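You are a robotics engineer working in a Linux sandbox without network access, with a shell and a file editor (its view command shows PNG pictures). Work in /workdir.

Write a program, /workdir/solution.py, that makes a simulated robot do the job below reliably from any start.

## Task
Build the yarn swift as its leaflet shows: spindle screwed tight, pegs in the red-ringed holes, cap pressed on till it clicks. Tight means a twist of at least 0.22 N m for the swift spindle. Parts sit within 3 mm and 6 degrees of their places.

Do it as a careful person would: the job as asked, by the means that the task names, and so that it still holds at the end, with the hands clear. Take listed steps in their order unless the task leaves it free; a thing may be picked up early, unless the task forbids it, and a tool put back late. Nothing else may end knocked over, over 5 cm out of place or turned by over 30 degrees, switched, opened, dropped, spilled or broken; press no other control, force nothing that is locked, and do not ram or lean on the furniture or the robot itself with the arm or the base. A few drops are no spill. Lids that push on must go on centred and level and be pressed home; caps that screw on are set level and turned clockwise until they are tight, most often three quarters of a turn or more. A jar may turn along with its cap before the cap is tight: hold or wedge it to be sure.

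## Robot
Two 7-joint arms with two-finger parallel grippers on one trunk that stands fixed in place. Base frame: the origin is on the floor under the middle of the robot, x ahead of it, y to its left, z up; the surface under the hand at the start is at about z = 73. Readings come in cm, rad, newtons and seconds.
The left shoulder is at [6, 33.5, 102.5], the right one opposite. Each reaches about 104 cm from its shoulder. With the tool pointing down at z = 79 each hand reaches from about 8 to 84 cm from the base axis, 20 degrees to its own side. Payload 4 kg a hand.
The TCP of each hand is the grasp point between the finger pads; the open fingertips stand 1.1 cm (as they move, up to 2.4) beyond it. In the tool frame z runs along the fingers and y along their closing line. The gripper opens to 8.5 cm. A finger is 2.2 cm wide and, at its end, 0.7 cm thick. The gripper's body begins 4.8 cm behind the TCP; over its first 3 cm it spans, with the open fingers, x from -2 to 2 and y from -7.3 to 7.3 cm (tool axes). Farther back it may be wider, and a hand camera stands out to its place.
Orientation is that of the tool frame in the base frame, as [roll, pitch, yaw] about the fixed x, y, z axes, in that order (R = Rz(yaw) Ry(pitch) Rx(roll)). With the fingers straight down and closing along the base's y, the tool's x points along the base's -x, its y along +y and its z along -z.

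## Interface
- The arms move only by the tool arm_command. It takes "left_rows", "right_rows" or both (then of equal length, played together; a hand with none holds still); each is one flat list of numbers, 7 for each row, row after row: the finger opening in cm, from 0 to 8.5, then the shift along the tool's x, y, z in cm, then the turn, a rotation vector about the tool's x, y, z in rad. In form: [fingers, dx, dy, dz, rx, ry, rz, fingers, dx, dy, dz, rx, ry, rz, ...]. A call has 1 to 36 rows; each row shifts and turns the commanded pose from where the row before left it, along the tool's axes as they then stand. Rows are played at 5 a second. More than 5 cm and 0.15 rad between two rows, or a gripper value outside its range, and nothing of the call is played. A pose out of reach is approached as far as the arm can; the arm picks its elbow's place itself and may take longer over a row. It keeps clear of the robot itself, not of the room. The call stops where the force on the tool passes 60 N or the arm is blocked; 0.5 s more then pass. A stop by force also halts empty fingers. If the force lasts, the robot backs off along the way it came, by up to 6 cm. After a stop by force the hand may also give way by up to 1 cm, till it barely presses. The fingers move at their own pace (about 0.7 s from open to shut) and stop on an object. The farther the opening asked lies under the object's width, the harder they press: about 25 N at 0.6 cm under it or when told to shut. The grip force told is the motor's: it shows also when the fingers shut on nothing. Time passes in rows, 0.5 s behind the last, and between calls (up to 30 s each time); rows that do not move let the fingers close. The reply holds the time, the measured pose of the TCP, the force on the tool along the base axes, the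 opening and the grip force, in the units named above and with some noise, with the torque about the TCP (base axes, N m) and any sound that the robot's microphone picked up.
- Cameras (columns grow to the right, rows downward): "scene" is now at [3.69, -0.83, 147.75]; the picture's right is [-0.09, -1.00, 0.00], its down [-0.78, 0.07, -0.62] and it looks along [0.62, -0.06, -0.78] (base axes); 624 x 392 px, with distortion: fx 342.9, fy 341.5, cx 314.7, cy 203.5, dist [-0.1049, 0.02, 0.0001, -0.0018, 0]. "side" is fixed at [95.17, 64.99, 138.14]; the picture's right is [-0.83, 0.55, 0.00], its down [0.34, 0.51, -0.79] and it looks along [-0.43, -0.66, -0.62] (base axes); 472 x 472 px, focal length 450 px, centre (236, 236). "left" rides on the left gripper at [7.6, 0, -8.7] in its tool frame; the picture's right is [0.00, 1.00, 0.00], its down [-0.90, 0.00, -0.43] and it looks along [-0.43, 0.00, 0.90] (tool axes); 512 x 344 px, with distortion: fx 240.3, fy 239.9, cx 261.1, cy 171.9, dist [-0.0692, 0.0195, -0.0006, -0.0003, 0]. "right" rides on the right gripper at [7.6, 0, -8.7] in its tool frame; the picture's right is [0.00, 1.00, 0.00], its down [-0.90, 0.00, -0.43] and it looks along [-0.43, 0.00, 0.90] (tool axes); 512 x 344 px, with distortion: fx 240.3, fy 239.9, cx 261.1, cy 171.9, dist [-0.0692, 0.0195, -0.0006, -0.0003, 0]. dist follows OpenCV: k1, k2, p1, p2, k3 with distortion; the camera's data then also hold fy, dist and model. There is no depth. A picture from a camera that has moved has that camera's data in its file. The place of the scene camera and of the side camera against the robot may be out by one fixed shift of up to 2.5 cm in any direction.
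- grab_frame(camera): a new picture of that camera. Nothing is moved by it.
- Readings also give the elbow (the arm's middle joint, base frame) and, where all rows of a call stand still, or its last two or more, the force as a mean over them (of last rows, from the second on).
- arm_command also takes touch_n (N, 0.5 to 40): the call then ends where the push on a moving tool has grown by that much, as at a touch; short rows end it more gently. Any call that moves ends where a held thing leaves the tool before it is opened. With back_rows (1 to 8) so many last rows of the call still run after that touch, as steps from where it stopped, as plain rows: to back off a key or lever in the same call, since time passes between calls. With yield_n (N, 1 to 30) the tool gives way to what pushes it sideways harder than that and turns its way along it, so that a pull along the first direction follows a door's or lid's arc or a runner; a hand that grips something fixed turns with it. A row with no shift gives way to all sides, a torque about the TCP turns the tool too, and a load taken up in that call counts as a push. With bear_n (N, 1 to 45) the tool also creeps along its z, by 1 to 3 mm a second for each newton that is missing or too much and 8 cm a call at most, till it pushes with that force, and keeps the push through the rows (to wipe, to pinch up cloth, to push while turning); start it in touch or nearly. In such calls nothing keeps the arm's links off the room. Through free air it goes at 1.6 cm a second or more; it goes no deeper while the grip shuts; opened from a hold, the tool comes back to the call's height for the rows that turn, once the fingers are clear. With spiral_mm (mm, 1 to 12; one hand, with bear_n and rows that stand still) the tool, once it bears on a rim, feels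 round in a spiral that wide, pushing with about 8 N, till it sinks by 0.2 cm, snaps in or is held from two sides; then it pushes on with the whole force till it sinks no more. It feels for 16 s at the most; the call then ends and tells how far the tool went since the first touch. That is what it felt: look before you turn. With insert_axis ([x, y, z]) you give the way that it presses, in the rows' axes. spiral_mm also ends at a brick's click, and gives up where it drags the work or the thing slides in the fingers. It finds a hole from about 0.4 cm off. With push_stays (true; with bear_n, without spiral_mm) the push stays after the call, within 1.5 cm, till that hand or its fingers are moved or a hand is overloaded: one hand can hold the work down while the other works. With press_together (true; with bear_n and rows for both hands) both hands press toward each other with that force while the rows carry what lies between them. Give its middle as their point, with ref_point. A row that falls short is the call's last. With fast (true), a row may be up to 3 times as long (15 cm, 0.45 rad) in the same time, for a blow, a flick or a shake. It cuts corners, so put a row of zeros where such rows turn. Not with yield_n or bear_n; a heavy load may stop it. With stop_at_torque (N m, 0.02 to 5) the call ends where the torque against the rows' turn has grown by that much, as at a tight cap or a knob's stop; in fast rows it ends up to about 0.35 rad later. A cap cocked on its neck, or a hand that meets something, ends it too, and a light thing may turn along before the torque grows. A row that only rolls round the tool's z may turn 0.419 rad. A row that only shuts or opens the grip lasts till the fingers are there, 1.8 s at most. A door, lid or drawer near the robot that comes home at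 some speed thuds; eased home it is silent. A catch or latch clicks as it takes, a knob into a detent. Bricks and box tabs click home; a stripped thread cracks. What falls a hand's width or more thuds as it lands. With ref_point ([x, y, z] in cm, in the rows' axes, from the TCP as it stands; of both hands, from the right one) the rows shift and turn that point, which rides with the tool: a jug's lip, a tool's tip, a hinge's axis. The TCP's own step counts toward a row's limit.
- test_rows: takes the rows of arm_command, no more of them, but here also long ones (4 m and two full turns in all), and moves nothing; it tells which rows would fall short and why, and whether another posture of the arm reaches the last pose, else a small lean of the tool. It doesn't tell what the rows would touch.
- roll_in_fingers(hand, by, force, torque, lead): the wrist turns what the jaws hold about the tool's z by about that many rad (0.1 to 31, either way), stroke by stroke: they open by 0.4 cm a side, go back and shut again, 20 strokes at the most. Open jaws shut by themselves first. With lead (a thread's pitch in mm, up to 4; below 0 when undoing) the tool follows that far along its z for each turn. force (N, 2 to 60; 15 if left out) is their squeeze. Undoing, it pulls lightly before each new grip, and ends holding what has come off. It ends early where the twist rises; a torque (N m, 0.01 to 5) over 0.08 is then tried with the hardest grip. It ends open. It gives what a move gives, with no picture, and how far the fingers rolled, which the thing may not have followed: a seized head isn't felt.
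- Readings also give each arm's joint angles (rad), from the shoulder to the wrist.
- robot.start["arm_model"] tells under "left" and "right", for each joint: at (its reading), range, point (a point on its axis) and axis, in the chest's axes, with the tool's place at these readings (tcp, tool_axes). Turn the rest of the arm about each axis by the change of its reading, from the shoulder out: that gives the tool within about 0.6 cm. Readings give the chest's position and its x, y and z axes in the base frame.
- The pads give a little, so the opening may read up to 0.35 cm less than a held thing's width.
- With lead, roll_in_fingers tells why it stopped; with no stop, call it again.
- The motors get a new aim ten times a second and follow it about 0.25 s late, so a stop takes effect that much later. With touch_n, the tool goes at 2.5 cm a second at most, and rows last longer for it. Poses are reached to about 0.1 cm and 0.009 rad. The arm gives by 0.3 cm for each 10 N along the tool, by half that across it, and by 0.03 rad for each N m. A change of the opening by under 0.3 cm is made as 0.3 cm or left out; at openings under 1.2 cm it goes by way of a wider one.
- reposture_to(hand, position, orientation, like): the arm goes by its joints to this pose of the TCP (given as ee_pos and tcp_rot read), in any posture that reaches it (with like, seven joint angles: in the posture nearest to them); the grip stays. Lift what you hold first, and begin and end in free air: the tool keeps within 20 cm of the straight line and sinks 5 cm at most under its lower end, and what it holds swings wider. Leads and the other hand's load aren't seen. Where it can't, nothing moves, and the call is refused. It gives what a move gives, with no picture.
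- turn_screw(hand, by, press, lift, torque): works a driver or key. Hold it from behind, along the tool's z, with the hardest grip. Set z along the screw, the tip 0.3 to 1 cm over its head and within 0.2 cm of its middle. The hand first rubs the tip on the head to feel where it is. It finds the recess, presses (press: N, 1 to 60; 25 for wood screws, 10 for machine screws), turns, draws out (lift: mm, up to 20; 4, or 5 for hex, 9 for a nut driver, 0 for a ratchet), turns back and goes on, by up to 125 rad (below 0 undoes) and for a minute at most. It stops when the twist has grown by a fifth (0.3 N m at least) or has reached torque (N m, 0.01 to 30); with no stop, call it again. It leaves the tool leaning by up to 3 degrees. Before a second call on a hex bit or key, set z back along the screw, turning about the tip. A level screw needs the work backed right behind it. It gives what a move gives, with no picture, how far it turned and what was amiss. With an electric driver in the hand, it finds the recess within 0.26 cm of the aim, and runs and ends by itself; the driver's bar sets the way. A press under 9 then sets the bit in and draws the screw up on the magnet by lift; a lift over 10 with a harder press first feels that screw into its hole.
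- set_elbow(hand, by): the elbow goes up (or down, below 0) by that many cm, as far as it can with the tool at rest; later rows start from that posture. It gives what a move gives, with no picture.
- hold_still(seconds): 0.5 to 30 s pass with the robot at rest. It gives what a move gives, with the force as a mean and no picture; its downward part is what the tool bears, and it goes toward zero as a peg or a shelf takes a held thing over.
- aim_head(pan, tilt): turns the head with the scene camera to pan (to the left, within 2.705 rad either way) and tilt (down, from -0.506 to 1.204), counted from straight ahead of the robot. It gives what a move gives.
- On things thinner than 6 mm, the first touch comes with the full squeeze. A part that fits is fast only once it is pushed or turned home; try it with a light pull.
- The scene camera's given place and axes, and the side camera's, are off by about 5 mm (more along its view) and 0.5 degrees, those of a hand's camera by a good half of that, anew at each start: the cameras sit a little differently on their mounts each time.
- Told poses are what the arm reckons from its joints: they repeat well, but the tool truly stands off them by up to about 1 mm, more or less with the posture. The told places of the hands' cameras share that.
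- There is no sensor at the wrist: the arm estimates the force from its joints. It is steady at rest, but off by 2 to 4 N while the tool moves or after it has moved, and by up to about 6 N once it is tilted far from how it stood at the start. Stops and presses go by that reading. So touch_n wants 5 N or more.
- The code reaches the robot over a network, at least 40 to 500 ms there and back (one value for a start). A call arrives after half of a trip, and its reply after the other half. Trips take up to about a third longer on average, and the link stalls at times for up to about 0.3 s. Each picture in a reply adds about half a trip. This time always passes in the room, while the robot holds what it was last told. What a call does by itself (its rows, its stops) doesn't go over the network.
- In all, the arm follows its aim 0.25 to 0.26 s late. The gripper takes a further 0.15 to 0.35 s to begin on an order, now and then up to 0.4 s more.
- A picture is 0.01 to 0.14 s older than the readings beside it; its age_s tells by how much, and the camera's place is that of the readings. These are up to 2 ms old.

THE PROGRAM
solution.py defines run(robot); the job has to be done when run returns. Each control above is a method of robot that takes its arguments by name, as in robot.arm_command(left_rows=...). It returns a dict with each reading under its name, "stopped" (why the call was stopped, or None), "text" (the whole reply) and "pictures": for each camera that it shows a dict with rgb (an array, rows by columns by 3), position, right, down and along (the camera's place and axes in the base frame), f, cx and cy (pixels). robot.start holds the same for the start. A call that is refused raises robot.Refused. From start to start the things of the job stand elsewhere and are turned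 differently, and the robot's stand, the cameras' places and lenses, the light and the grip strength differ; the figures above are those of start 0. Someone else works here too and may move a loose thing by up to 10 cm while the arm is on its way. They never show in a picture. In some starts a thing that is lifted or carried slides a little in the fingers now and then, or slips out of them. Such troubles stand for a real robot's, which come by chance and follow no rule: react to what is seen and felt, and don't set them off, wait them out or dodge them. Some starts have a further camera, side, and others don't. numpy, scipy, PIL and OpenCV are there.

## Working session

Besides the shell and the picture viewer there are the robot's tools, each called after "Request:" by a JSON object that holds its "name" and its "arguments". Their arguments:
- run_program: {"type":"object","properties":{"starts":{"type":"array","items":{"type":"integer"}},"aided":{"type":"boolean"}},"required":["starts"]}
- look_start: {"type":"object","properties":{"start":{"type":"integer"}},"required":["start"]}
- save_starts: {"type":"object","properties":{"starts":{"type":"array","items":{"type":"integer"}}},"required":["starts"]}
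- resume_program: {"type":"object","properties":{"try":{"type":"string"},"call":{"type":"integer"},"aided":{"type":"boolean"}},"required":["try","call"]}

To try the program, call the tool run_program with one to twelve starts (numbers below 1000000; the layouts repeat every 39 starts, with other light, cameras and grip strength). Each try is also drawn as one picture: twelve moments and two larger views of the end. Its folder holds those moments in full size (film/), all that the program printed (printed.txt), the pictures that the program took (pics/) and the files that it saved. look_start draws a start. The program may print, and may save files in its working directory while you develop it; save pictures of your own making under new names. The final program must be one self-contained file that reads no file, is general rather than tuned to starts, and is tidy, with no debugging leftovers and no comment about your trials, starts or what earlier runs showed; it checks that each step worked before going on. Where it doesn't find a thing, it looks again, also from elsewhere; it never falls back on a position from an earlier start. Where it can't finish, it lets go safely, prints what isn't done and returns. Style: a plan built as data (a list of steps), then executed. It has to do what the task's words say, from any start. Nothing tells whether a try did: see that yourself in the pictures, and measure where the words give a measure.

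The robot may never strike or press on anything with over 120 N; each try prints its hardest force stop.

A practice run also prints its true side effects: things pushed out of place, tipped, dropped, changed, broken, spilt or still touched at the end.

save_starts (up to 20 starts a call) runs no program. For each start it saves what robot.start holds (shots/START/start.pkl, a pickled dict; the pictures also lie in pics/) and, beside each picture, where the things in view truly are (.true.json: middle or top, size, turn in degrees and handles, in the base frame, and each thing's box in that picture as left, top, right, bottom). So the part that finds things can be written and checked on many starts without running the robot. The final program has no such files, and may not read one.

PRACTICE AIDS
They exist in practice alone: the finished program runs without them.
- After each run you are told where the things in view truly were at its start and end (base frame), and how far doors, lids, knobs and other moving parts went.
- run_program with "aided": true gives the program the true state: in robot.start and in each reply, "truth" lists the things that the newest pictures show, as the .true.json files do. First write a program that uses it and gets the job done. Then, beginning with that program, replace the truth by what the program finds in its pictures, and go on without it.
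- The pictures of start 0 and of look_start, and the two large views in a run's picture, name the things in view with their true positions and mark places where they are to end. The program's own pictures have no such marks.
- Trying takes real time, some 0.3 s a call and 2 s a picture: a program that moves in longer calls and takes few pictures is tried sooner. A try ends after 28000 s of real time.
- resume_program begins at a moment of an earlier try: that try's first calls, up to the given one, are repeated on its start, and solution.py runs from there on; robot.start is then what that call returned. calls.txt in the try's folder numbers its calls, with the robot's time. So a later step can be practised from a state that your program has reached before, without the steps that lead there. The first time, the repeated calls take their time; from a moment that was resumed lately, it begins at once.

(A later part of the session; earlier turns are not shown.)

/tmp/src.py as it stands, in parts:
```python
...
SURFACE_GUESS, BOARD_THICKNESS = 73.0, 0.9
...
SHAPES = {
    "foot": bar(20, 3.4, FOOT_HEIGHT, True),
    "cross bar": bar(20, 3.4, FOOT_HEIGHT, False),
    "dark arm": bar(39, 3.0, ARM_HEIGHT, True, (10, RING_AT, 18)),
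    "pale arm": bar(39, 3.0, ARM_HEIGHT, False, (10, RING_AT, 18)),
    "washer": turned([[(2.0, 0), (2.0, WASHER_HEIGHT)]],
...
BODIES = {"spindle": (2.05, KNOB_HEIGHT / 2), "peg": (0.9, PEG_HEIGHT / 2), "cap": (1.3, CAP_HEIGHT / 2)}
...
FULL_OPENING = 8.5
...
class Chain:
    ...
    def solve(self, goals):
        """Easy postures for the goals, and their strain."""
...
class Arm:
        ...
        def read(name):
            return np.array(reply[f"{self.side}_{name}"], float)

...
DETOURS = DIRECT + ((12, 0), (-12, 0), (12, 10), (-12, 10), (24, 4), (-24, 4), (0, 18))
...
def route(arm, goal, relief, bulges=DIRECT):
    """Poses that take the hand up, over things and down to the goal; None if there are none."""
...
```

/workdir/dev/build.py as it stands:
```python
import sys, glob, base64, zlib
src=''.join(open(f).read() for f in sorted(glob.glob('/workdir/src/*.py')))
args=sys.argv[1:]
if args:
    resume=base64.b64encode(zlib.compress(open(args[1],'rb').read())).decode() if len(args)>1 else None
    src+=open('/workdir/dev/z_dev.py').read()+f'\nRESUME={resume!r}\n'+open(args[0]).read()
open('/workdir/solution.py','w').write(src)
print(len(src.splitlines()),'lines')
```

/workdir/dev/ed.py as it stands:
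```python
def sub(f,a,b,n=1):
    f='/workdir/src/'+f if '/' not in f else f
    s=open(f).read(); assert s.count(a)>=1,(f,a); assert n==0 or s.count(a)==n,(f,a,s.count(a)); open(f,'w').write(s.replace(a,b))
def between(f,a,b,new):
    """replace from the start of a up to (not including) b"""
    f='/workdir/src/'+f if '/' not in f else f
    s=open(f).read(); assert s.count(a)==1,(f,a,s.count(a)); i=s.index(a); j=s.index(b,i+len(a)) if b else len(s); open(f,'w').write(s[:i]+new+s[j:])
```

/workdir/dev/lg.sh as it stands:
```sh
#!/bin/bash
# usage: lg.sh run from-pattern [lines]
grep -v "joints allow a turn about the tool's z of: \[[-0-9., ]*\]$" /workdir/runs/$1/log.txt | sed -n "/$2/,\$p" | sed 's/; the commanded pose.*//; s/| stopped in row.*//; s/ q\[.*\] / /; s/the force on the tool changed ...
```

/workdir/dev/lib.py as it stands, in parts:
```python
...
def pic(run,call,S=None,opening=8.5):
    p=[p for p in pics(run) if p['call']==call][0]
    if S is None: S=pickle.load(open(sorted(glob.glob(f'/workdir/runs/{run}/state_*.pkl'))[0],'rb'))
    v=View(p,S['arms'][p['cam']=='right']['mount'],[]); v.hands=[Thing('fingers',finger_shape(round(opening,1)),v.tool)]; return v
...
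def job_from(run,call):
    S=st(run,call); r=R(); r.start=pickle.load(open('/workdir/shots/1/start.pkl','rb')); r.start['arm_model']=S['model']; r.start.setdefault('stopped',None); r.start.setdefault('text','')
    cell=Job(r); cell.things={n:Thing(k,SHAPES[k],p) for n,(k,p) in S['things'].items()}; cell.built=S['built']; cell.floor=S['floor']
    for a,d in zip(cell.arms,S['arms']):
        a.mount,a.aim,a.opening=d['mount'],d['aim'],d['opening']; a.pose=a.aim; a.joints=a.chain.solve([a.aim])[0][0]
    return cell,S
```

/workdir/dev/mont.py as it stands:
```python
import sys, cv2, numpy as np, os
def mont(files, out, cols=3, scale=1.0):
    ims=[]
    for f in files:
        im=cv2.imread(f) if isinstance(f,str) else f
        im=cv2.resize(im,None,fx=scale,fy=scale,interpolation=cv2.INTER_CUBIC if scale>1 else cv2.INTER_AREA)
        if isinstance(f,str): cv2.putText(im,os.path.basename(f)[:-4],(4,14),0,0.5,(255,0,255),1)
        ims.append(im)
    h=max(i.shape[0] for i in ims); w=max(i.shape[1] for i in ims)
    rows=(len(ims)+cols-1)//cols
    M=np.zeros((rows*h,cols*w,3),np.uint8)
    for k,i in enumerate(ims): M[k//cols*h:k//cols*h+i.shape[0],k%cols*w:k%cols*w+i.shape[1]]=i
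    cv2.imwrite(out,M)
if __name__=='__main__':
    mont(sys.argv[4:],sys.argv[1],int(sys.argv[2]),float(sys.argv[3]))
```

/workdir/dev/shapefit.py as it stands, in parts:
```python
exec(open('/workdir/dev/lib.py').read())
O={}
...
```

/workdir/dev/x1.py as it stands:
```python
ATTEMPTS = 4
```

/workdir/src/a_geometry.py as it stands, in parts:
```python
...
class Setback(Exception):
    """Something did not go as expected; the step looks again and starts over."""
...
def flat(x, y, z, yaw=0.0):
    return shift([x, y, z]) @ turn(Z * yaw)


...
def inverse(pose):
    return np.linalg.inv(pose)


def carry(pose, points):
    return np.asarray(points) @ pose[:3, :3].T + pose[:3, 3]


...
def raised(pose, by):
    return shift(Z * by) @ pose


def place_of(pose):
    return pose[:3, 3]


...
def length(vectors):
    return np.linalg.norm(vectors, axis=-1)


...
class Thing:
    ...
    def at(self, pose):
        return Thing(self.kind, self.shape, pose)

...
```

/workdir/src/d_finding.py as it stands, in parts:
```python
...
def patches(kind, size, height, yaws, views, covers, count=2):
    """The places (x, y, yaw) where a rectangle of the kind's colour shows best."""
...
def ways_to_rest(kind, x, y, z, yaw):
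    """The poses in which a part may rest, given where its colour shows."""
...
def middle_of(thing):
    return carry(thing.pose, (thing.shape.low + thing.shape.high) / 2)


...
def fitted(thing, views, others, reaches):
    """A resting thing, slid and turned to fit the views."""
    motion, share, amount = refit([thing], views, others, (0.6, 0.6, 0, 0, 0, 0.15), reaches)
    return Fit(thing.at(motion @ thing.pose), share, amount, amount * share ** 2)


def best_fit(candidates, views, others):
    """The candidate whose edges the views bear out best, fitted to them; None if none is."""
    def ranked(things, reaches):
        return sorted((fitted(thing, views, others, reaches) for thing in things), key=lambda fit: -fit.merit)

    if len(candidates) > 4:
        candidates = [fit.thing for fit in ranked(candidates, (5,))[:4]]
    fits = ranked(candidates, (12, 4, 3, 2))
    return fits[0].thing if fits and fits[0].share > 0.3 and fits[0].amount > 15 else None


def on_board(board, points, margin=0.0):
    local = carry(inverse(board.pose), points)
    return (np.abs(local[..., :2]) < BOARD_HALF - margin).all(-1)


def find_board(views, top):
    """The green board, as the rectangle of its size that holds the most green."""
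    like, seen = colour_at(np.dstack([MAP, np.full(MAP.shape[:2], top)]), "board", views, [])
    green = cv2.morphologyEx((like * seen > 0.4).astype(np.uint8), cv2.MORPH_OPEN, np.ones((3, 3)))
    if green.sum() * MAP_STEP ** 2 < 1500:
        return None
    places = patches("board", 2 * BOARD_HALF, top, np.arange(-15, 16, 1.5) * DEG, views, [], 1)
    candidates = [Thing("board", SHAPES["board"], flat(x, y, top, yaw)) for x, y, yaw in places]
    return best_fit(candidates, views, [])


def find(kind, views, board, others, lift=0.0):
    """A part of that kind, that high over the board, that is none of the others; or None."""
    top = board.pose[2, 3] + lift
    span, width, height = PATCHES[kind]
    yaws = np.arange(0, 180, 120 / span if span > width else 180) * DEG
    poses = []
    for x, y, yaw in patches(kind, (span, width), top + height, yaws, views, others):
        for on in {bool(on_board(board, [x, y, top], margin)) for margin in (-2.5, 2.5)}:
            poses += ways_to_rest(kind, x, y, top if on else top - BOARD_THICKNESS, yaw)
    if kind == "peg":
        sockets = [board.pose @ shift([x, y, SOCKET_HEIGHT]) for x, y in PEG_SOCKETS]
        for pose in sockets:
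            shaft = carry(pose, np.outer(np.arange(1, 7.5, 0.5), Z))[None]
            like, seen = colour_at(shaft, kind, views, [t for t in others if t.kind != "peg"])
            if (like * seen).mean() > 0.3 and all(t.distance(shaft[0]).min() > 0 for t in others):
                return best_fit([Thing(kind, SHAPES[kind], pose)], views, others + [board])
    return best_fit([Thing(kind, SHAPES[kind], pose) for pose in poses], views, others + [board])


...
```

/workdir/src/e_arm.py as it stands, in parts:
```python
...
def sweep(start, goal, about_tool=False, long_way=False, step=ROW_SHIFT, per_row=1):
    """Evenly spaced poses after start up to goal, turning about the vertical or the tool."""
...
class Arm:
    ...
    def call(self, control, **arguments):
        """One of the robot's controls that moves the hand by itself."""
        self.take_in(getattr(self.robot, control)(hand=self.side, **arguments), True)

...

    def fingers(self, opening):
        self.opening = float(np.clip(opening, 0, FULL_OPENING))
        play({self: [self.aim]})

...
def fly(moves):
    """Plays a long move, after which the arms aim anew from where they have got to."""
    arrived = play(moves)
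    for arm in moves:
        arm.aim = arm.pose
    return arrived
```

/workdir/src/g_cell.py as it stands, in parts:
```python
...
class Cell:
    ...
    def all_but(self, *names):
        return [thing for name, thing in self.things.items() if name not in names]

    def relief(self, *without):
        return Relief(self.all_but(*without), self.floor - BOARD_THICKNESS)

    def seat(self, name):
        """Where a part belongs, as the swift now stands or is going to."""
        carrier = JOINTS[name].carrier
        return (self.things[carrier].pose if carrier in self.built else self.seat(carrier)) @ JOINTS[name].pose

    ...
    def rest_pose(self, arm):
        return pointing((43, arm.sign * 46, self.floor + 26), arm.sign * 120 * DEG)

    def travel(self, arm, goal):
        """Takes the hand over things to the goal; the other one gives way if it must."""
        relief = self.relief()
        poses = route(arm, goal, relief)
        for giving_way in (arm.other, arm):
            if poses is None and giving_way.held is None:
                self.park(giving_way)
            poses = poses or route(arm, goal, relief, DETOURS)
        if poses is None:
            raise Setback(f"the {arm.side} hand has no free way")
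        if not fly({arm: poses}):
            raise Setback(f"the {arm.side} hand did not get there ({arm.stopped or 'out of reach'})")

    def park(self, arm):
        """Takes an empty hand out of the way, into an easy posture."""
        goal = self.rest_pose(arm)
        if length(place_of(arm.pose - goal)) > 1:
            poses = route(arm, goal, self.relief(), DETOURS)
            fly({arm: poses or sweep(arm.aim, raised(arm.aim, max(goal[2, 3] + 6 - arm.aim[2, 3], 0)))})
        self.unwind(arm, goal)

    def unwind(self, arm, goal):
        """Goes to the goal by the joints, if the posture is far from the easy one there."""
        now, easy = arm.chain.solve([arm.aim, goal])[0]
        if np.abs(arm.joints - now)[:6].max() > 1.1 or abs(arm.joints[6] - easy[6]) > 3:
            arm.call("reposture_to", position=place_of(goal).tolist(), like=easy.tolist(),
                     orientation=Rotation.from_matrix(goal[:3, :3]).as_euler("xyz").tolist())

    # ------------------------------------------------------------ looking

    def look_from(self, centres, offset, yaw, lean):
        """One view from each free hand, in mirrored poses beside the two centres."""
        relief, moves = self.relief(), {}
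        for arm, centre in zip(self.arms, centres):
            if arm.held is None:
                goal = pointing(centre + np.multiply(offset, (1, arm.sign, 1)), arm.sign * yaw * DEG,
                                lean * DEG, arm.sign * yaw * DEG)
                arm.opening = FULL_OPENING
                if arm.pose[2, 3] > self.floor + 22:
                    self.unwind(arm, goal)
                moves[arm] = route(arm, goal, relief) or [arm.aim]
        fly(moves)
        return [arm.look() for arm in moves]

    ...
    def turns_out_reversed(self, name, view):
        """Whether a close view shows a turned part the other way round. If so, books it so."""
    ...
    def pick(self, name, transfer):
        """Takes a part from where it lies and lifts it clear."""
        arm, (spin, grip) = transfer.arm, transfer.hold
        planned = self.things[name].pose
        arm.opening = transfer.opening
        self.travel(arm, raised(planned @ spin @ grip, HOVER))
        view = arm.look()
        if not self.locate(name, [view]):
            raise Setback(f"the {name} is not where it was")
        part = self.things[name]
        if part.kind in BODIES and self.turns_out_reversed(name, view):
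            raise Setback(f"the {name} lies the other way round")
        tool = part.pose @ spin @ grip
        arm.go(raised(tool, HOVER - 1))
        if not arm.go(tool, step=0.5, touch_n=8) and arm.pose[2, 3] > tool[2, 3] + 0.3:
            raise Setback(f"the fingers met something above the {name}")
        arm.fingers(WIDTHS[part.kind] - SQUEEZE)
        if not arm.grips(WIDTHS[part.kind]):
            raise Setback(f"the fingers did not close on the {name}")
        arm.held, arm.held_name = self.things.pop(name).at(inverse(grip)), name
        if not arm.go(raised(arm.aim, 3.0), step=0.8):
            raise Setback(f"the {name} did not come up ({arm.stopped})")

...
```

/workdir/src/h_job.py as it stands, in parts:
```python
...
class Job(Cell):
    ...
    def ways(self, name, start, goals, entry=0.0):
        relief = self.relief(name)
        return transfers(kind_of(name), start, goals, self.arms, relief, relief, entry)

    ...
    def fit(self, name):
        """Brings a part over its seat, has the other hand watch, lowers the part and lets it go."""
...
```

View /tmp/m.png

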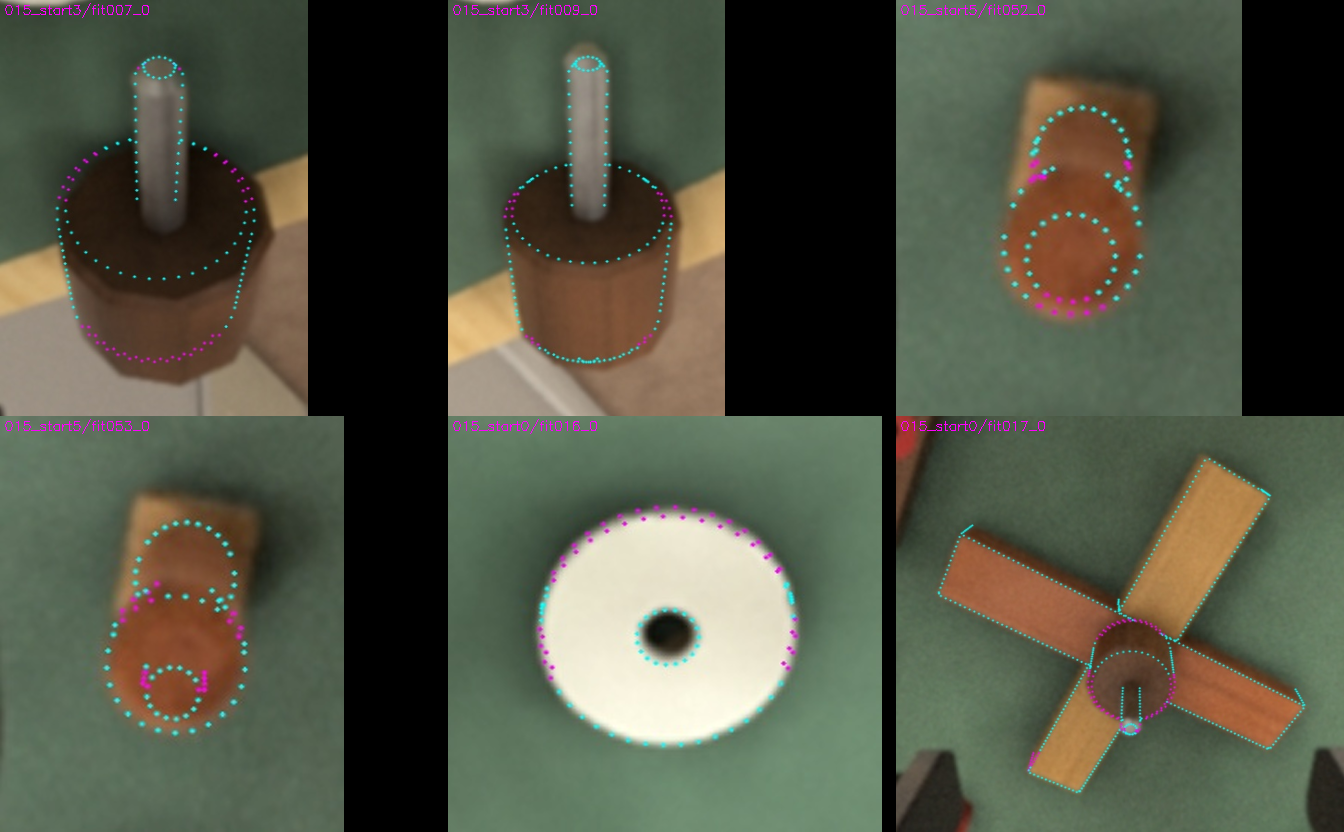

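```bash
cd /workdir && cat > /tmp/c.py <<'EOF'
exec(open('/workdir/dev/lib.py').read())
run='015_start3'; job,S=job_from(run,14)
views=[pic(run,c,S) for c in (4,5,7,8,10,11,13,14)]
board=job.things['board']; others=job.all_but('board','spindle')
top=board.pose[2,3]
for x,y,yaw in patches('spindle',(3.4,3.4),top+2.1,np.array([0.]),views,others):
    print(x,y,carry(inverse(board.pose),[x,y,top]))
    for z in (top,top-0.9):
        fits=sorted((fitted(Thing('spindle',SHAPES['spindle'],p),views,others+[board],(5,)) for p in ways_to_rest('spindle',x,y,z,0)),key=lambda f:-f.merit)[:3]
        for f in fits:
            g=fitted(f.thing,views,others+[board],(12,4,3,2)); print(z,f[1:],g[1:],middle_of(g.thing),g.thing.pose[:3,2])
run='015_start0'; job,S=job_from(run,85)
L,Rr=job.arms
way=job.ways('washer',job.things['washer'].pose,[job.seat('washer')],3.4)[0]; spin,grip=way.hold
tool=raised(job.things['washer'].pose@spin@grip,3); L.pose=L.aim=tool; L.joints=L.chain.solve([tool])[0][0]; L.width=3.85; L.opening=3.2
L.held=job.things.pop('washer').at(inverse(grip))
Rr.pose=Rr.aim=job.rest_pose(Rr); Rr.joints=Rr.chain.solve([Rr.aim])[0][0]
goal=raised(way.goal@grip,4.8); print(L.joints,tool,goal)
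print(route(L,goal,job.relief()) is not None)
EOF
python3 /tmp/c.py; grep "#7[0-9] \|#8[0-9] " runs/015_start0/log.txt | grep " q\[" | sed 's/F\[.*q/q/' | cut -c1-200
```

```text
63.0 40.0 [-11.635  43.414  -0.   ]
73.80296825872385 (np.float64(0.30427034541098036), np.float64(164.32120003919997), np.float64(15.212929509780588)) (np.float64(0.7552710953629932), np.float64(413.77526959461585), np.float64(236.03165902106255)) [62.169 38.309 75.853] [-0.467 -0.884  0.   ]
73.80296825872385 (np.float64(0.27424641180987824), np.float64(156.62212578462152), np.float64(11.77972148604255)) (np.float64(0.6843090790069952), np.float64(389.0639268694272), np.float64(182.1904337779292)) [62.922 39.722 75.853] [ 0.471  0.882 -0.   ]
73.80296825872385 (np.float64(0.22383710313452063), np.float64(124.49819676342038), np.float64(6.237739220436688)) (np.float64(0.2727666127403864), np.float64(151.05815013562597), np.float64(11.238971843491498)) [63.39  38.708 75.853] [ 0.942 -0.334  0.   ]
72.90296825872385 (np.float64(0.4889160396024604), np.float64(262.57235906850144), np.float64(62.76500624908516)) (np.float64(0.5367849986880362), np.float64(289.890738541474), np.float64(83.52857670392234)) [62.167 39.006 74.953] [-0.481 -0.876 -0.   ]
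72.90296825872385 (np.float64(0.4177225802426008), np.float64(240.16959751048333), np.float64(41.90771040561348)) (np.float64(0.4795524573403441), np.float64(275.16720002188947), np.float64(63.280354901375475)) [62.949 40.425 74.953] [ 0.481  0.877 -0.   ]
72.90296825872385 (np.float64(0.3245260967255149), np.float64(181.68593525177954), np.float64(19.134651701011858)) (np.float64(0.31281481814121875), np.float64(176.0365389089709), np.float64(17.225722884870585)) [63.609 40.278 74.953] [ 0.956  0.292 -0.   ]
[-0.283  0.901 -0.567  1.461  0.548  0.941 -1.485] [[ 0.501  0.866  0.    60.221]
 [ 0.866 -0.501 -0.    31.371]
 [-0.     0.    -1.    79.67 ]
 [ 0.     0.     0.     1.   ]] [[ 0.69   0.724 -0.    65.417]
 [ 0.724 -0.69   0.     0.119]
 [-0.    -0.    -1.    86.07 ]
 [ 0.     0.     0.     1.   ]]
True
  #71 t131.3 arm_com l n10 {'touch_n': 8} p[65.11, 9.99, 76.65] w4.44 q[-0.2, 1.2, -0.5, 1.3, 2.6, -0.8, 1.9] 
  #73 t138.2 arm_com r n21  p[65.43, 0.05, 84.47] w6.44 q[0.4, 1.1, -0.4, 0.7, 0.4, 1.4, 0.2] 
  #76 t141.9 arm_com r n10 {'touch_n': 8} p[65.53, 0.03, 79.45] w6.44 q[0.4, 1.2, -0.4, 0.7, 0.4, 1.3, 0.1] 
  #86 t336.1 arm_com l n25  p[60.25, 31.33, 81.83] w6.25 q[0.5, 1.0, 0.9, 1.5, 2.3, -1.1, -0.5] 
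  #89 t339.7 arm_com l n10 {'touch_n': 8} p[60.03, 31.46, 76.63] w6.25 q[0.5, 1.0, 0.9, 1.5, 2.3, -1.0, -0.4] 
```

```bash
cd /workdir && grep -h " turns_out_reversed \[" runs/015_start*/log.txt | awk '{print $NF}' | paste - - | grep -v peg; cat > /tmp/e3.py <<'EOF'
exec(open('/workdir/dev/ed.py').read())
between('d_finding.py', 'def best_fit(', 'def on_board(', '''def best_fit(kind, guesses, views, others):
    """Of several lists of poses, the pose that the views bear out best, fitted to them; None if none is."""
    def ranked(poses, reaches):
        fits = [fitted(Thing(kind, SHAPES[kind], pose), views, others, reaches) for pose in poses]
        return sorted(fits, key=lambda fit: -fit.merit)

    shortlist = []
    for poses in guesses:
        shortlist += poses if len(poses) < 5 else [fit.thing.pose for fit in ranked(poses, (5,))[:4]]
    fits = ranked(shortlist, (12, 4, 3, 2))
    return fits[0].thing if fits and fits[0].share > 0.3 and fits[0].amount > 15 else None


''')
sub('d_finding.py', '''    candidates = [Thing("board", SHAPES["board"], flat(x, y, top, yaw)) for x, y, yaw in places]
    return best_fit(candidates, views, [])
''', '''    return best_fit("board", [[flat(x, y, top, yaw)] for x, y, yaw in places], views, [])
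''')
sub('d_finding.py', '    poses = []\n', '    guesses = []\n')
sub('d_finding.py', 'poses += ways_to_rest(kind, x, y, top if on else top - BOARD_THICKNESS, yaw)', 'guesses.append(ways_to_rest(kind, x, y, top if on else top - BOARD_THICKNESS, yaw))')
sub('d_finding.py', 'return best_fit([Thing(kind, SHAPES[kind], pose)], views, others + [board])', 'return best_fit(kind, [[pose]], views, others + [board])')
sub('d_finding.py', 'return best_fit([Thing(kind, SHAPES[kind], pose) for pose in poses], views, others + [board])', 'return best_fit(kind, guesses, views, others + [board])')
sub('g_cell.py', '''        if part.kind in BODIES and self.turns_out_reversed(name, view):''', '''        if (name == "cap" or abs(part.pose[2, 2]) < 0.5) and self.turns_out_reversed(name, view):''')
between('g_cell.py', '    def travel(self, arm, goal):', '    # ------------------------------------------------------------ looking', '''    def travel(self, arm, goal):
        """Takes the hand over things to the goal; the other one gives way if it must."""
        if arm.held is None and arm.contorted():
            self.park(arm)
        relief = self.relief()
        poses = route(arm, goal, relief)
        for giving_way in (arm.other, arm):
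            if poses is None and (giving_way is arm or giving_way.held is None):
                self.park(giving_way)
            poses = poses or route(arm, goal, relief, DETOURS)
        if poses is None:
            raise Setback(f"the {arm.side} hand has no free way")
        if not fly({arm: poses}):
            raise Setback(f"the {arm.side} hand did not get there ({arm.stopped or 'out of reach'})")

    def park(self, arm):
        """Takes a hand out of the way, into an easy posture."""
        goal = self.rest_pose(arm)
        if length(place_of(arm.pose - goal)) > 1:
            poses = route(arm, goal, self.relief(), DETOURS)
            fly({arm: poses or sweep(arm.aim, raised(arm.aim, max(goal[2, 3] + 6 - arm.aim[2, 3], 0)))})
        arm.unwind(goal)

''')
sub('g_cell.py', 'self.unwind(arm, goal)', 'arm.unwind(goal)')
sub('g_cell.py', '''        arm.opening = FULL_OPENING
        relief = self.relief()
        for tool in''', '''        if arm.contorted():
            self.park(arm)
        arm.opening = FULL_OPENING
        relief = self.relief()
        for tool in''')
sub('e_arm.py', '''    def fingers(self, opening):''', '''    def contorted(self):
        """Whether the arm stands far from the easy posture for its pose, as with a flipped wrist."""
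        return np.abs(self.joints - self.chain.solve([self.aim])[0][0])[:6].max() > 1.1

    def unwind(self, goal):
        """Goes to the goal by the joints, if the posture is far from the easy one there."""
        easy = self.chain.solve([goal])[0][0]
        if self.contorted() or abs(self.joints[6] - easy[6]) > 3:
            self.call("reposture_to", position=place_of(goal).tolist(), like=easy.tolist(),
                      orientation=Rotation.from_matrix(goal[:3, :3]).as_euler("xyz").tolist())

    def fingers(self, opening):''')
EOF
python3 /tmp/e3.py; bash dev/lg.sh 015_start4 "fit cross bar" 24;  grep -c "^lower" runs/015_start*/log.txt
```

```text
spin:92/143	spin:73/145
spin:89/134	spin:82/145
spin:67/140	spin:55/148
cap:47/59	cap:35/91
spin:50/102	spin:41/102
spin:68/146	spin:50/135
spin:69/129	spin:55/128
cap:53/64	cap:32/91
spin:95/141	spin:83/143
spin:70/110	spin:59/108
cap:57/65	cap:29/92
fit cross bar
pick cross bar [left cost 0.9 open 5.6]
  #25 t57.3 l n13  p[46.57, 27.65, 81.42] w5.63 F[2.0, -0.5, 0.4] M[0.03, 0.39, 0.09] 
locate cross bar 
     fit3 locate [ 0.044  0.    -0.    -0.     0.    -0.001] cros:104/110
  #27 t58.7 l n2  p[46.69, 27.65, 80.45] w5.63 F[1.5, 0.2, 0.6] M[0.05, 0.19, 0.35]  
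  #28 t61.4 l n10 {'touch_n': 8} p[46.65, 27.63, 76.48] w5.63 F[0.0, 0.5, 0.1] M[-0.07, -0.05, 0.17] 
  #29 t62.9 l n1  p[46.67, 27.63, 76.5] w2.63 F[0.0, 0.4, 0.2] M[-0.04, -0.04, 0.17]  
  SETBACK in pick: the fingers did not close on the cross bar
  SETBACK in fit: the fingers did not close on the cross bar
recover cross bar
  #30 t64.2 l n1  p[46.67, 27.64, 76.5] w4.12 F[0.0, 0.5, 0.1] M[-0.05, -0.05, 0.18]  
  #31 t66.2 l n6  p[46.72, 27.64, 81.52] w4.12 F[0.8, -0.8, -0.5] M[-0.03, -0.12, -0.03]  
  #32 t68.0 r n6  p[34.7, -21.48, 95.92] w8.51 F[-1.2, -1.6, -1.7] M[0.41, -0.14, -0.13]  
search  
watch left   
  #33 t70.7 l n6  p[46.71, 27.64, 81.5] w8.48 F[0.8, -1.0, -0.6] M[0.02, -0.11, -0.04]  
find_again foot 
locate foot 
     fit4 locate [0. 0. 0. 0. 0. 0.] foot:0/0
find_again cross bar 
locate cross bar 
     fit5 locate [ 0.883  0.427  0.     0.    -0.    -0.002] cros:3/114
watch right   
runs/015_start0/log.txt:2
runs/015_start3/log.txt:1
runs/015_start4/log.txt:10
runs/015_start5/log.txt:9
runs/015_start7/log.txt:10
runs/015_start8/log.txt:10
```

```bash
cd /workdir && python3 dev/build.py dev/x1.py && python3 /tmp/c.py 2>&1 | tail -1
```

```text
2056 lines
True
```

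Request:
{"name": "run_program", "arguments": {"starts": [0,3,11,29,30,23,18,22]}}

```text
start 0: the program ran to its end; ended at 695 s after 315 calls; force stops 0; side effects: none; picture: runs/016_start0/film.png
truly, at the start (base frame, cm): swift foot middle [64.9, 0.1, 74.9], turned -71.0 degrees; short cross bar middle [74.4, 18.9, 74.9], turned 92.0 degrees; white nylon washer middle [60.1, 31.4, 74.9], turned -89.0 degrees; dark swift arm middle [50.5, 18.1, 74.7], turned -89.0 degrees; pale swift arm middle [51.6, -25.9, 74.7], turned -89.0 degrees; skein peg middle [66.7, -28.5, 78.9], turned -89.0 degrees; skein peg middle [66.9, -37.5, 78.9], turned -89.0 degrees; skein peg middle [74.7, -28.3, 78.9], turned -89.0 degrees; skein peg middle [74.9, -37.3, 78.9], turned -89.0 degrees; swift spindle middle [72.6, 36.9, 76.0], turned 174.0 degrees; red spindle cap middle [61.2, -17.0, 75.2], turned -147.0 degrees; green work board middle [75.0, -3.3, 74.4], turned -89.0 degrees
truly, at the end (base frame, cm): swift foot middle [65.6, 0.1, 74.9], turned -88.0 degrees; short cross bar middle [65.6, 0.1, 74.9], turned -178.0 degrees; white nylon washer middle [65.6, 0.1, 79.5], turned -103.0 degrees; dark swift arm middle [65.6, 0.1, 80.5], turned -43.0 degrees; pale swift arm middle [65.6, 0.1, 80.5], turned -133.0 degrees; skein peg middle [75.7, -9.5, 84.7], turned -99.0 degrees; skein peg middle [55.3, 9.6, 84.7], turned -59.0 degrees; skein peg middle [75.2, 10.2, 84.7], turned -72.0 degrees; skein peg middle [56.0, -10.1, 84.7], turned -50.0 degrees; swift spindle middle [65.6, 0.1, 78.4], turned -134.0 degrees; red spindle cap middle [65.6, 0.1, 82.8], turned -157.0 degrees; red jumper middle [62.5, -62.4, 75.3], its own corners (two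 of the hem, then the upper outer ends) [[59.4, -56.2, 73.3], [71.4, -71.1, 73.3], [62.9, -69.6, 76.5], [59.7, -60.5, 73.1]], the middle of its top edge [68.8, -62.4, 73.4], 18% lying open
foot (set out): the foot is not where it was
peg 1 (fit): the peg 1 did not come up (stopped in row 5 (right hand): the held thing left the tool; the commanded pose is now the measured one)
sim time 695.4 calls 315

start 3: the program ran to its end; ended at 741 s after 276 calls; force stops 0; side effects: none; picture: runs/016_start3/film.png
truly, at the start (base frame, cm): swift foot middle [64.4, 8.0, 74.9], turned -94.0 degrees; short cross bar middle [77.9, 19.8, 74.9], turned 76.0 degrees; white nylon washer middle [60.5, 31.7, 74.9], turned -90.0 degrees; dark swift arm middle [50.5, 18.7, 74.7], turned -90.0 degrees; pale swift arm middle [54.5, -31.3, 74.7], turned -76.0 degrees; skein peg middle [65.3, -28.3, 78.9], turned -90.0 degrees; skein peg middle [65.3, -37.3, 78.9], turned -90.0 degrees; skein peg middle [73.3, -28.4, 78.9], turned -90.0 degrees; skein peg middle [73.3, -37.4, 78.9], turned -90.0 degrees; swift spindle middle [62.2, 38.4, 76.0], turned -27.0 degrees; red spindle cap middle [68.0, -45.0, 75.2], turned 20.0 degrees; green work board middle [74.4, -3.4, 74.4], turned -90.0 degrees; red jumper middle [62.5, -62.4, 75.3], its own corners (two of the hem, then the upper outer ends) [[59.4, -56.2, 73.3], [71.4, -71.1, 73.3], [62.9, -69.6, 76.5], [59.7, -60.5, 73.1]], the middle of its top edge [68.8, -62.4, 73.4], 18% lying open
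truly, at the end (base frame, cm): swift foot middle [59.1, -5.9, 74.9], turned -90.0 degrees; short cross bar middle [59.1, -5.9, 74.9], turned -1.0 degrees; white nylon washer middle [59.1, -5.9, 79.5], turned -105.0 degrees; dark swift arm middle [59.1, -5.9, 80.5], turned -46.0 degrees; pale swift arm middle [59.1, -5.9, 80.5], turned -136.0 degrees; skein peg middle [68.8, -16.0, 84.7], turned -91.0 degrees; skein peg middle [49.5, 4.2, 84.7], turned -56.0 degrees; skein peg middle [69.3, 3.7, 84.7], turned -81.0 degrees; skein peg middle [49.0, -15.6, 84.7], turned -68.0 degrees; swift spindle middle [59.1, -5.9, 78.4], turned 120.0 degrees; red spindle cap middle [59.1, -5.9, 82.9], turned 49.0 degrees; red jumper middle [62.5, -62.4, 75.3], its own corners (two of the hem, then the upper outer ends) [[59.4, -56.2, 73.3], [71.4, -71.1, 73.3], [62.9, -69.6, 76.5], [59.7, -60.5, 73.1]], the middle of its top edge [68.8, -62.4, 73.4], 18% lying open
sim time 741.0 calls 276

start 11: the program ran to its end; ended at 805 s after 342 calls; force stops 0; side effects: none; picture: runs/016_start11/film.png
truly, at the start (base frame, cm): swift foot middle [75.1, -17.2, 74.9], turned -65.0 degrees; short cross bar middle [71.7, 14.8, 74.9], turned 17.0 degrees; white nylon washer middle [64.5, 23.3, 74.9], turned -90.0 degrees; dark swift arm middle [54.5, 10.3, 74.7], turned -90.0 degrees; pale swift arm middle [54.6, -33.7, 74.7], turned -90.0 degrees; skein peg middle [69.6, -36.7, 78.9], turned -90.0 degrees; skein peg middle [69.6, -45.7, 78.9], turned -90.0 degrees; skein peg middle [77.6, -36.7, 78.9], turned -90.0 degrees; skein peg middle [77.6, -45.7, 78.9], turned -90.0 degrees; swift spindle middle [75.7, 30.4, 76.0], turned 80.0 degrees; red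 spindle cap middle [75.7, -41.7, 75.2], turned -125.0 degrees; red jumper middle [67.5, -72.4, 75.3], its own corners (two of the hem, then the upper outer ends) [[64.4, -66.2, 73.3], [76.4, -81.1, 73.3], [67.9, -79.6, 76.5], [64.7, -70.5, 73.1]], the middle of its top edge [73.8, -72.4, 73.4], 18% lying open
truly, at the end (base frame, cm): swift foot middle [69.2, 3.7, 74.9], turned -1.0 degrees; short cross bar middle [69.2, 3.7, 74.9], turned -90.0 degrees; white nylon washer middle [69.2, 3.8, 79.5], turned -89.0 degrees; dark swift arm middle [69.2, 3.8, 80.5], turned -136.0 degrees; pale swift arm middle [69.2, 3.7, 80.5], turned -46.0 degrees; skein peg middle [59.1, -5.9, 84.7], turned -61.0 degrees; skein peg middle [79.3, 13.5, 84.7], turned -72.0 degrees; skein peg middle [79.0, -6.3, 84.7], turned -76.0 degrees; skein peg middle [59.5, 13.8, 84.7], turned -31.0 degrees; swift spindle middle [69.2, 3.7, 78.4], turned -136.0 degrees; red spindle cap middle [69.2, 3.7, 82.8], turned -82.0 degrees; red jumper middle [67.5, -72.4, 75.3], its own corners (two of the hem, then the upper outer ends) [[64.4, -66.2, 73.3], [76.4, -81.1, 73.3], [67.9, -79.6, 76.5], [64.7, -70.5, 73.1]], the middle of its top edge [73.8, -72.4, 73.4], 18% lying open
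spindle (fit): the spindle lies the other way round
washer (fit): the washer did not go in
sim time 804.7 calls 342

start 29: the program ran to its end; ended at 744 s after 302 calls; force stops 0; side effects: none; picture: runs/016_start29/film.png
truly, at the start (base frame, cm): swift foot middle [77.3, -8.1, 74.9], turned -84.0 degrees; short cross bar middle [72.5, 10.5, 74.9], turned 2.0 degrees; white nylon washer middle [62.0, 22.9, 74.9], turned -90.0 degrees; dark swift arm middle [51.9, 9.9, 74.7], turned -90.0 degrees; pale swift arm middle [61.3, -26.0, 74.7], turned 91.0 degrees; skein peg middle [66.7, -37.2, 78.9], turned -90.0 degrees; skein peg middle [66.7, -46.2, 78.9], turned -90.0 degrees; skein peg middle [74.7, -37.2, 78.9], turned -90.0 degrees; skein peg middle [74.7, -46.2, 78.9], turned -90.0 degrees; swift spindle middle [79.1, 24.0, 76.0], turned 84.0 degrees; red spindle cap middle [74.0, -53.0, 75.2], turned 138.0 degrees
truly, at the end (base frame, cm): swift foot middle [57.5, 3.1, 74.9], turned -32.0 degrees; short cross bar middle [57.5, 3.1, 74.9], turned 60.0 degrees; white nylon washer middle [57.5, 3.1, 79.5], turned -104.0 degrees; dark swift arm middle [57.5, 3.0, 80.5], turned 14.0 degrees; pale swift arm middle [57.5, 3.1, 80.5], turned 103.0 degrees; skein peg middle [71.1, 6.3, 84.7], turned -79.0 degrees; skein peg middle [43.9, -0.2, 84.7], turned -44.0 degrees; skein peg middle [54.2, 16.6, 84.7], turned -49.0 degrees; skein peg middle [60.8, -10.6, 84.7], turned -57.0 degrees; swift spindle middle [57.5, 3.1, 78.4], turned -176.0 degrees; red spindle cap middle [57.5, 3.1, 82.9], turned -169.0 degrees; red jumper middle [62.5, -72.5, 75.3], its own corners (two of the hem, then the upper outer ends) [[59.4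, -66.2, 73.3], [71.4, -81.1, 73.3], [62.9, -79.6, 76.5], [59.7, -70.5, 73.1]], the middle of its top edge [68.8, -72.4, 73.4], 18% lying open
foot (set out): the foot met something on its way down
foot (set out): the foot met something on its way down
sim time 744.2 calls 302

start 30: the program ran to its end; ended at 838 s after 285 calls; force stops 0; side effects: none; picture: runs/016_start30/film.png
truly, at the start (base frame, cm): swift foot middle [68.9, -6.2, 74.9], turned -117.0 degrees; short cross bar middle [78.3, 17.3, 74.9], turned 9.0 degrees; white nylon washer middle [65.1, 22.1, 74.9], turned -91.0 degrees; dark swift arm middle [54.9, 9.2, 74.7], turned -91.0 degrees; pale swift arm middle [56.9, -42.2, 74.7], turned 88.0 degrees; skein peg middle [69.1, -38.0, 78.9], turned -91.0 degrees; skein peg middle [68.9, -47.0, 78.9], turned -91.0 degrees; skein peg middle [77.1, -38.1, 78.9], turned -91.0 degrees; skein peg middle [76.9, -47.1, 78.9], turned -91.0 degrees; swift spindle middle [79.3, 26.2, 76.0], turned 173.0 degrees; red spindle cap middle [68.3, -60.6, 74.3], turned -179.0 degrees; red jumper middle [67.5, -72.4, 75.3], its own corners (two of the hem, then the upper outer ends) [[64.4, -66.2, 73.3], [76.4, -81.1, 73.3], [67.9, -79.6, 76.6], [64.7, -70.5, 73.1]], the middle of its top edge [73.8, -72.4, 73.4], 18% lying open
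truly, at the end (base frame, cm): swift foot middle [63.1, -13.9, 74.9], turned -77.0 degrees; short cross bar middle [63.1, -13.9, 74.9], turned 14.0 degrees; white nylon washer middle [63.1, -13.9, 79.5], turned -112.0 degrees; dark swift arm middle [63.1, -14.0, 80.5], turned -32.0 degrees; pale swift arm middle [63.1, -14.0, 80.5], turned 59.0 degrees; skein peg middle [75.0, -21.3, 84.7], turned -91.0 degrees; skein peg middle [51.2, -6.6, 84.7], turned -61.0 degrees; skein peg middle [70.4, -2.0, 84.7], turned -76.0 degrees; skein peg middle [55.8, -25.9, 84.7], turned -62.0 degrees; swift spindle middle [63.1, -13.9, 78.4], turned 161.0 degrees; red spindle cap middle [63.2, -13.9, 82.9], turned -69.0 degrees; red jumper middle [67.5, -72.1, 75.2], its own corners (two of the hem, then the upper outer ends) [[64.4, -66.2, 73.3], [76.4, -81.1, 73.3], [67.9, -79.4, 76.8], [64.8, -70.4, 73.1]], the middle of its top edge [73.9, -72.4, 73.4], 19% lying open
sim time 837.4 calls 285

start 23: the program ran to its end; ended at 751 s after 293 calls; force stops 0; side effects: none; picture: runs/016_start23/film.png
truly, at the start (base frame, cm): swift foot middle [71.0, -0.4, 74.9], turned 17.0 degrees; short cross bar middle [70.0, 17.7, 74.9], turned 16.0 degrees; white nylon washer middle [62.0, 26.2, 74.9], turned -91.0 degrees; dark swift arm middle [51.8, 13.3, 74.7], turned -91.0 degrees; pale swift arm middle [79.0, -29.9, 74.7], turned 91.0 degrees; skein peg middle [66.1, -33.9, 78.9], turned -91.0 degrees; skein peg middle [66.0, -42.9, 78.9], turned -91.0 degrees; skein peg middle [74.1, -34.0, 78.9], turned -91.0 degrees; skein peg middle [74.0, -43.0, 78.9], turned -91.0 degrees; swift spindle middle [76.4, 33.0, 76.0], turned -120.0 degrees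; red spindle cap middle [72.3, -29.2, 75.2], turned 107.0 degrees; red jumper middle [62.5, -67.4, 75.3], its own corners (two of the hem, then the upper outer ends) [[59.4, -61.2, 73.3], [71.4, -76.1, 73.3], [62.9, -74.6, 76.5], [59.7, -65.5, 73.1]], the middle of its top edge [68.8, -67.4, 73.4], 18% lying open; green work board middle [75.5, -9.0, 74.4], turned -91.0 degrees
truly, at the end (base frame, cm): swift foot middle [61.5, -9.8, 74.9], turned 13.0 degrees; short cross bar middle [61.5, -9.8, 74.9], turned -76.0 degrees; white nylon washer middle [61.5, -9.8, 79.5], turned -110.0 degrees; dark swift arm middle [61.5, -9.8, 80.5], turned -122.0 degrees; pale swift arm middle [61.5, -9.8, 80.5], turned 148.0 degrees; skein peg middle [54.0, -21.6, 84.7], turned -77.0 degrees; skein peg middle [68.9, 2.0, 84.7], turned -62.0 degrees; skein peg middle [73.3, -17.2, 84.7], turned -77.0 degrees; skein peg middle [49.6, -2.4, 84.7], turned -47.0 degrees; swift spindle middle [61.5, -9.8, 78.4], turned -148.0 degrees; red spindle cap middle [61.5, -9.8, 82.9], turned 136.0 degrees; red jumper middle [62.5, -67.4, 75.3], its own corners (two of the hem, then the upper outer ends) [[59.4, -61.2, 73.3], [71.4, -76.1, 73.3], [62.9, -74.6, 76.5], [59.7, -65.5, 73.1]], the middle of its top edge [68.8, -67.4, 73.4], 18% lying open
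sim time 750.5 calls 293

start 18: the program ran to its end; ended at 227 s after 91 calls; force stops 0; side effects: none; picture: runs/016_start18/film.png
truly, at the start (base frame, cm): swift foot middle [69.8, -2.5, 74.9], turned 85.0 degrees; short cross bar middle [66.0, 28.0, 74.9], turned 0.0 degrees; white nylon washer middle [59.5, 38.0, 74.9], turned -90.0 degrees; dark swift arm middle [49.5, 25.0, 74.7], turned -90.0 degrees; pale swift arm middle [59.4, -4.4, 74.7], turned 92.0 degrees; skein peg middle [64.5, -22.0, 78.9], turned -90.0 degrees; skein peg middle [64.5, -31.0, 78.9], turned -90.0 degrees; skein peg middle [72.5, -22.0, 78.9], turned -90.0 degrees; skein peg middle [72.5, -31.0, 78.9], turned -90.0 degrees; swift spindle middle [73.0, 36.8, 76.0], turned 91.0 degrees; red spindle cap middle [57.9, -35.6, 75.2], turned -35.0 degrees; green work board middle [73.5, 3.0, 74.4], turned -90.0 degrees; yarn swift leaflet middle [92.6, 3.0, 87.2], turned -90.0 degrees
truly, at the end (base frame, cm): swift foot middle [59.4, 0.5, 74.9], turned 15.0 degrees; short cross bar middle [59.4, 0.5, 74.9], turned -75.0 degrees; white nylon washer middle [59.5, 38.0, 74.9], turned -90.0 degrees; dark swift arm middle [49.5, 25.0, 74.7], turned -90.0 degrees; pale swift arm middle [77.4, -16.1, 74.7], turned 90.0 degrees; skein peg middle [64.5, -22.0, 78.9], turned -90.0 degrees; skein peg middle [64.5, -31.0, 78.9], turned -90.0 degrees; skein peg middle [72.5, -22.0, 78.9], turned -90.0 degrees; skein peg middle [72.5, -31.0, 78.9], turned -90.0 degrees; swift spindle middle [56.4, 30.1, 76.0], turned 0.0 degrees; red spindle cap middle [57.9, -35.6, 75.2], turned -35.0 degrees; red jumper middle [62.5, -57.4, 75.3], its own corners (two of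 the hem, then the upper outer ends) [[59.4, -51.2, 73.3], [71.4, -66.1, 73.3], [62.9, -64.6, 76.5], [59.7, -55.5, 73.1]], the middle of its top edge [68.8, -57.4, 73.4], 18% lying open
foot (set out): the foot is not where it was
spindle (fit): the spindle met something on its way down
spindle (fit): the left hand has no free way
spindle (fit): the left hand has no free way
spindle (fit): the left hand has no free way
Not done Step(action='fit', part='spindle')
sim time 227.0 calls 91

start 22: the program ran to its end; ended at 655 s after 278 calls; force stops 0; side effects: none; picture: runs/016_start22/film.png
truly, at the start (base frame, cm): swift foot middle [69.5, 4.0, 74.9], turned 64.0 degrees; short cross bar middle [69.6, 34.1, 74.9], turned -64.0 degrees; white nylon washer middle [59.2, 42.9, 74.9], turned -91.0 degrees; dark swift arm middle [49.1, 30.0, 74.7], turned -91.0 degrees; pale swift arm middle [52.6, -15.0, 74.7], turned 101.0 degrees; skein peg middle [63.5, -17.2, 78.9], turned -91.0 degrees; skein peg middle [63.4, -26.2, 78.9], turned -91.0 degrees; skein peg middle [71.5, -17.3, 78.9], turned -91.0 degrees; skein peg middle [71.4, -26.3, 78.9], turned -91.0 degrees; swift spindle middle [81.0, 33.6, 76.0], turned -142.0 degrees; red spindle cap middle [77.6, -33.3, 75.2], turned 161.0 degrees; green work board middle [72.8, 7.7, 74.4], turned -91.0 degrees; yarn swift leaflet middle [91.9, 7.4, 87.2], turned -91.0 degrees; red jumper middle [62.5, -52.4, 75.3], its own corners (two of the hem, then the upper outer ends) [[59.4, -46.2, 73.3], [71.4, -61.1, 73.3], [62.9, -59.6, 76.5], [59.7, -50.5, 73.1]], the middle of its top edge [68.8, -52.4, 73.4], 18% lying open
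truly, at the end (base frame, cm): swift foot middle [63.4, 5.4, 74.9], turned 90.0 degrees; short cross bar middle [63.4, 5.4, 74.9], turned 0.0 degrees; white nylon washer middle [63.5, 5.4, 79.5], turned -121.0 degrees; dark swift arm middle [63.4, 5.4, 80.5], turned -45.0 degrees; pale swift arm middle [63.4, 5.4, 80.5], turned 45.0 degrees; skein peg middle [53.6, 15.4, 84.7], turned -76.0 degrees; skein peg middle [73.2, -4.6, 84.7], turned -94.0 degrees; skein peg middle [53.5, -4.5, 84.7], turned -70.0 degrees; skein peg middle [73.3, 15.3, 84.7], turned -70.0 degrees; swift spindle middle [63.4, 5.4, 78.4], turned 111.0 degrees; red spindle cap middle [63.4, 5.4, 82.8], turned -171.0 degrees; red jumper middle [62.5, -52.4, 75.3], its own corners (two of the hem, then the upper outer ends) [[59.4, -46.2, 73.3], [71.4, -61.1, 73.3], [62.9, -59.6, 76.5], [59.7, -50.5, 73.1]], the middle of its top edge [68.8, -52.4, 73.4], 18% lying open
sim time 654.7 calls 278
```

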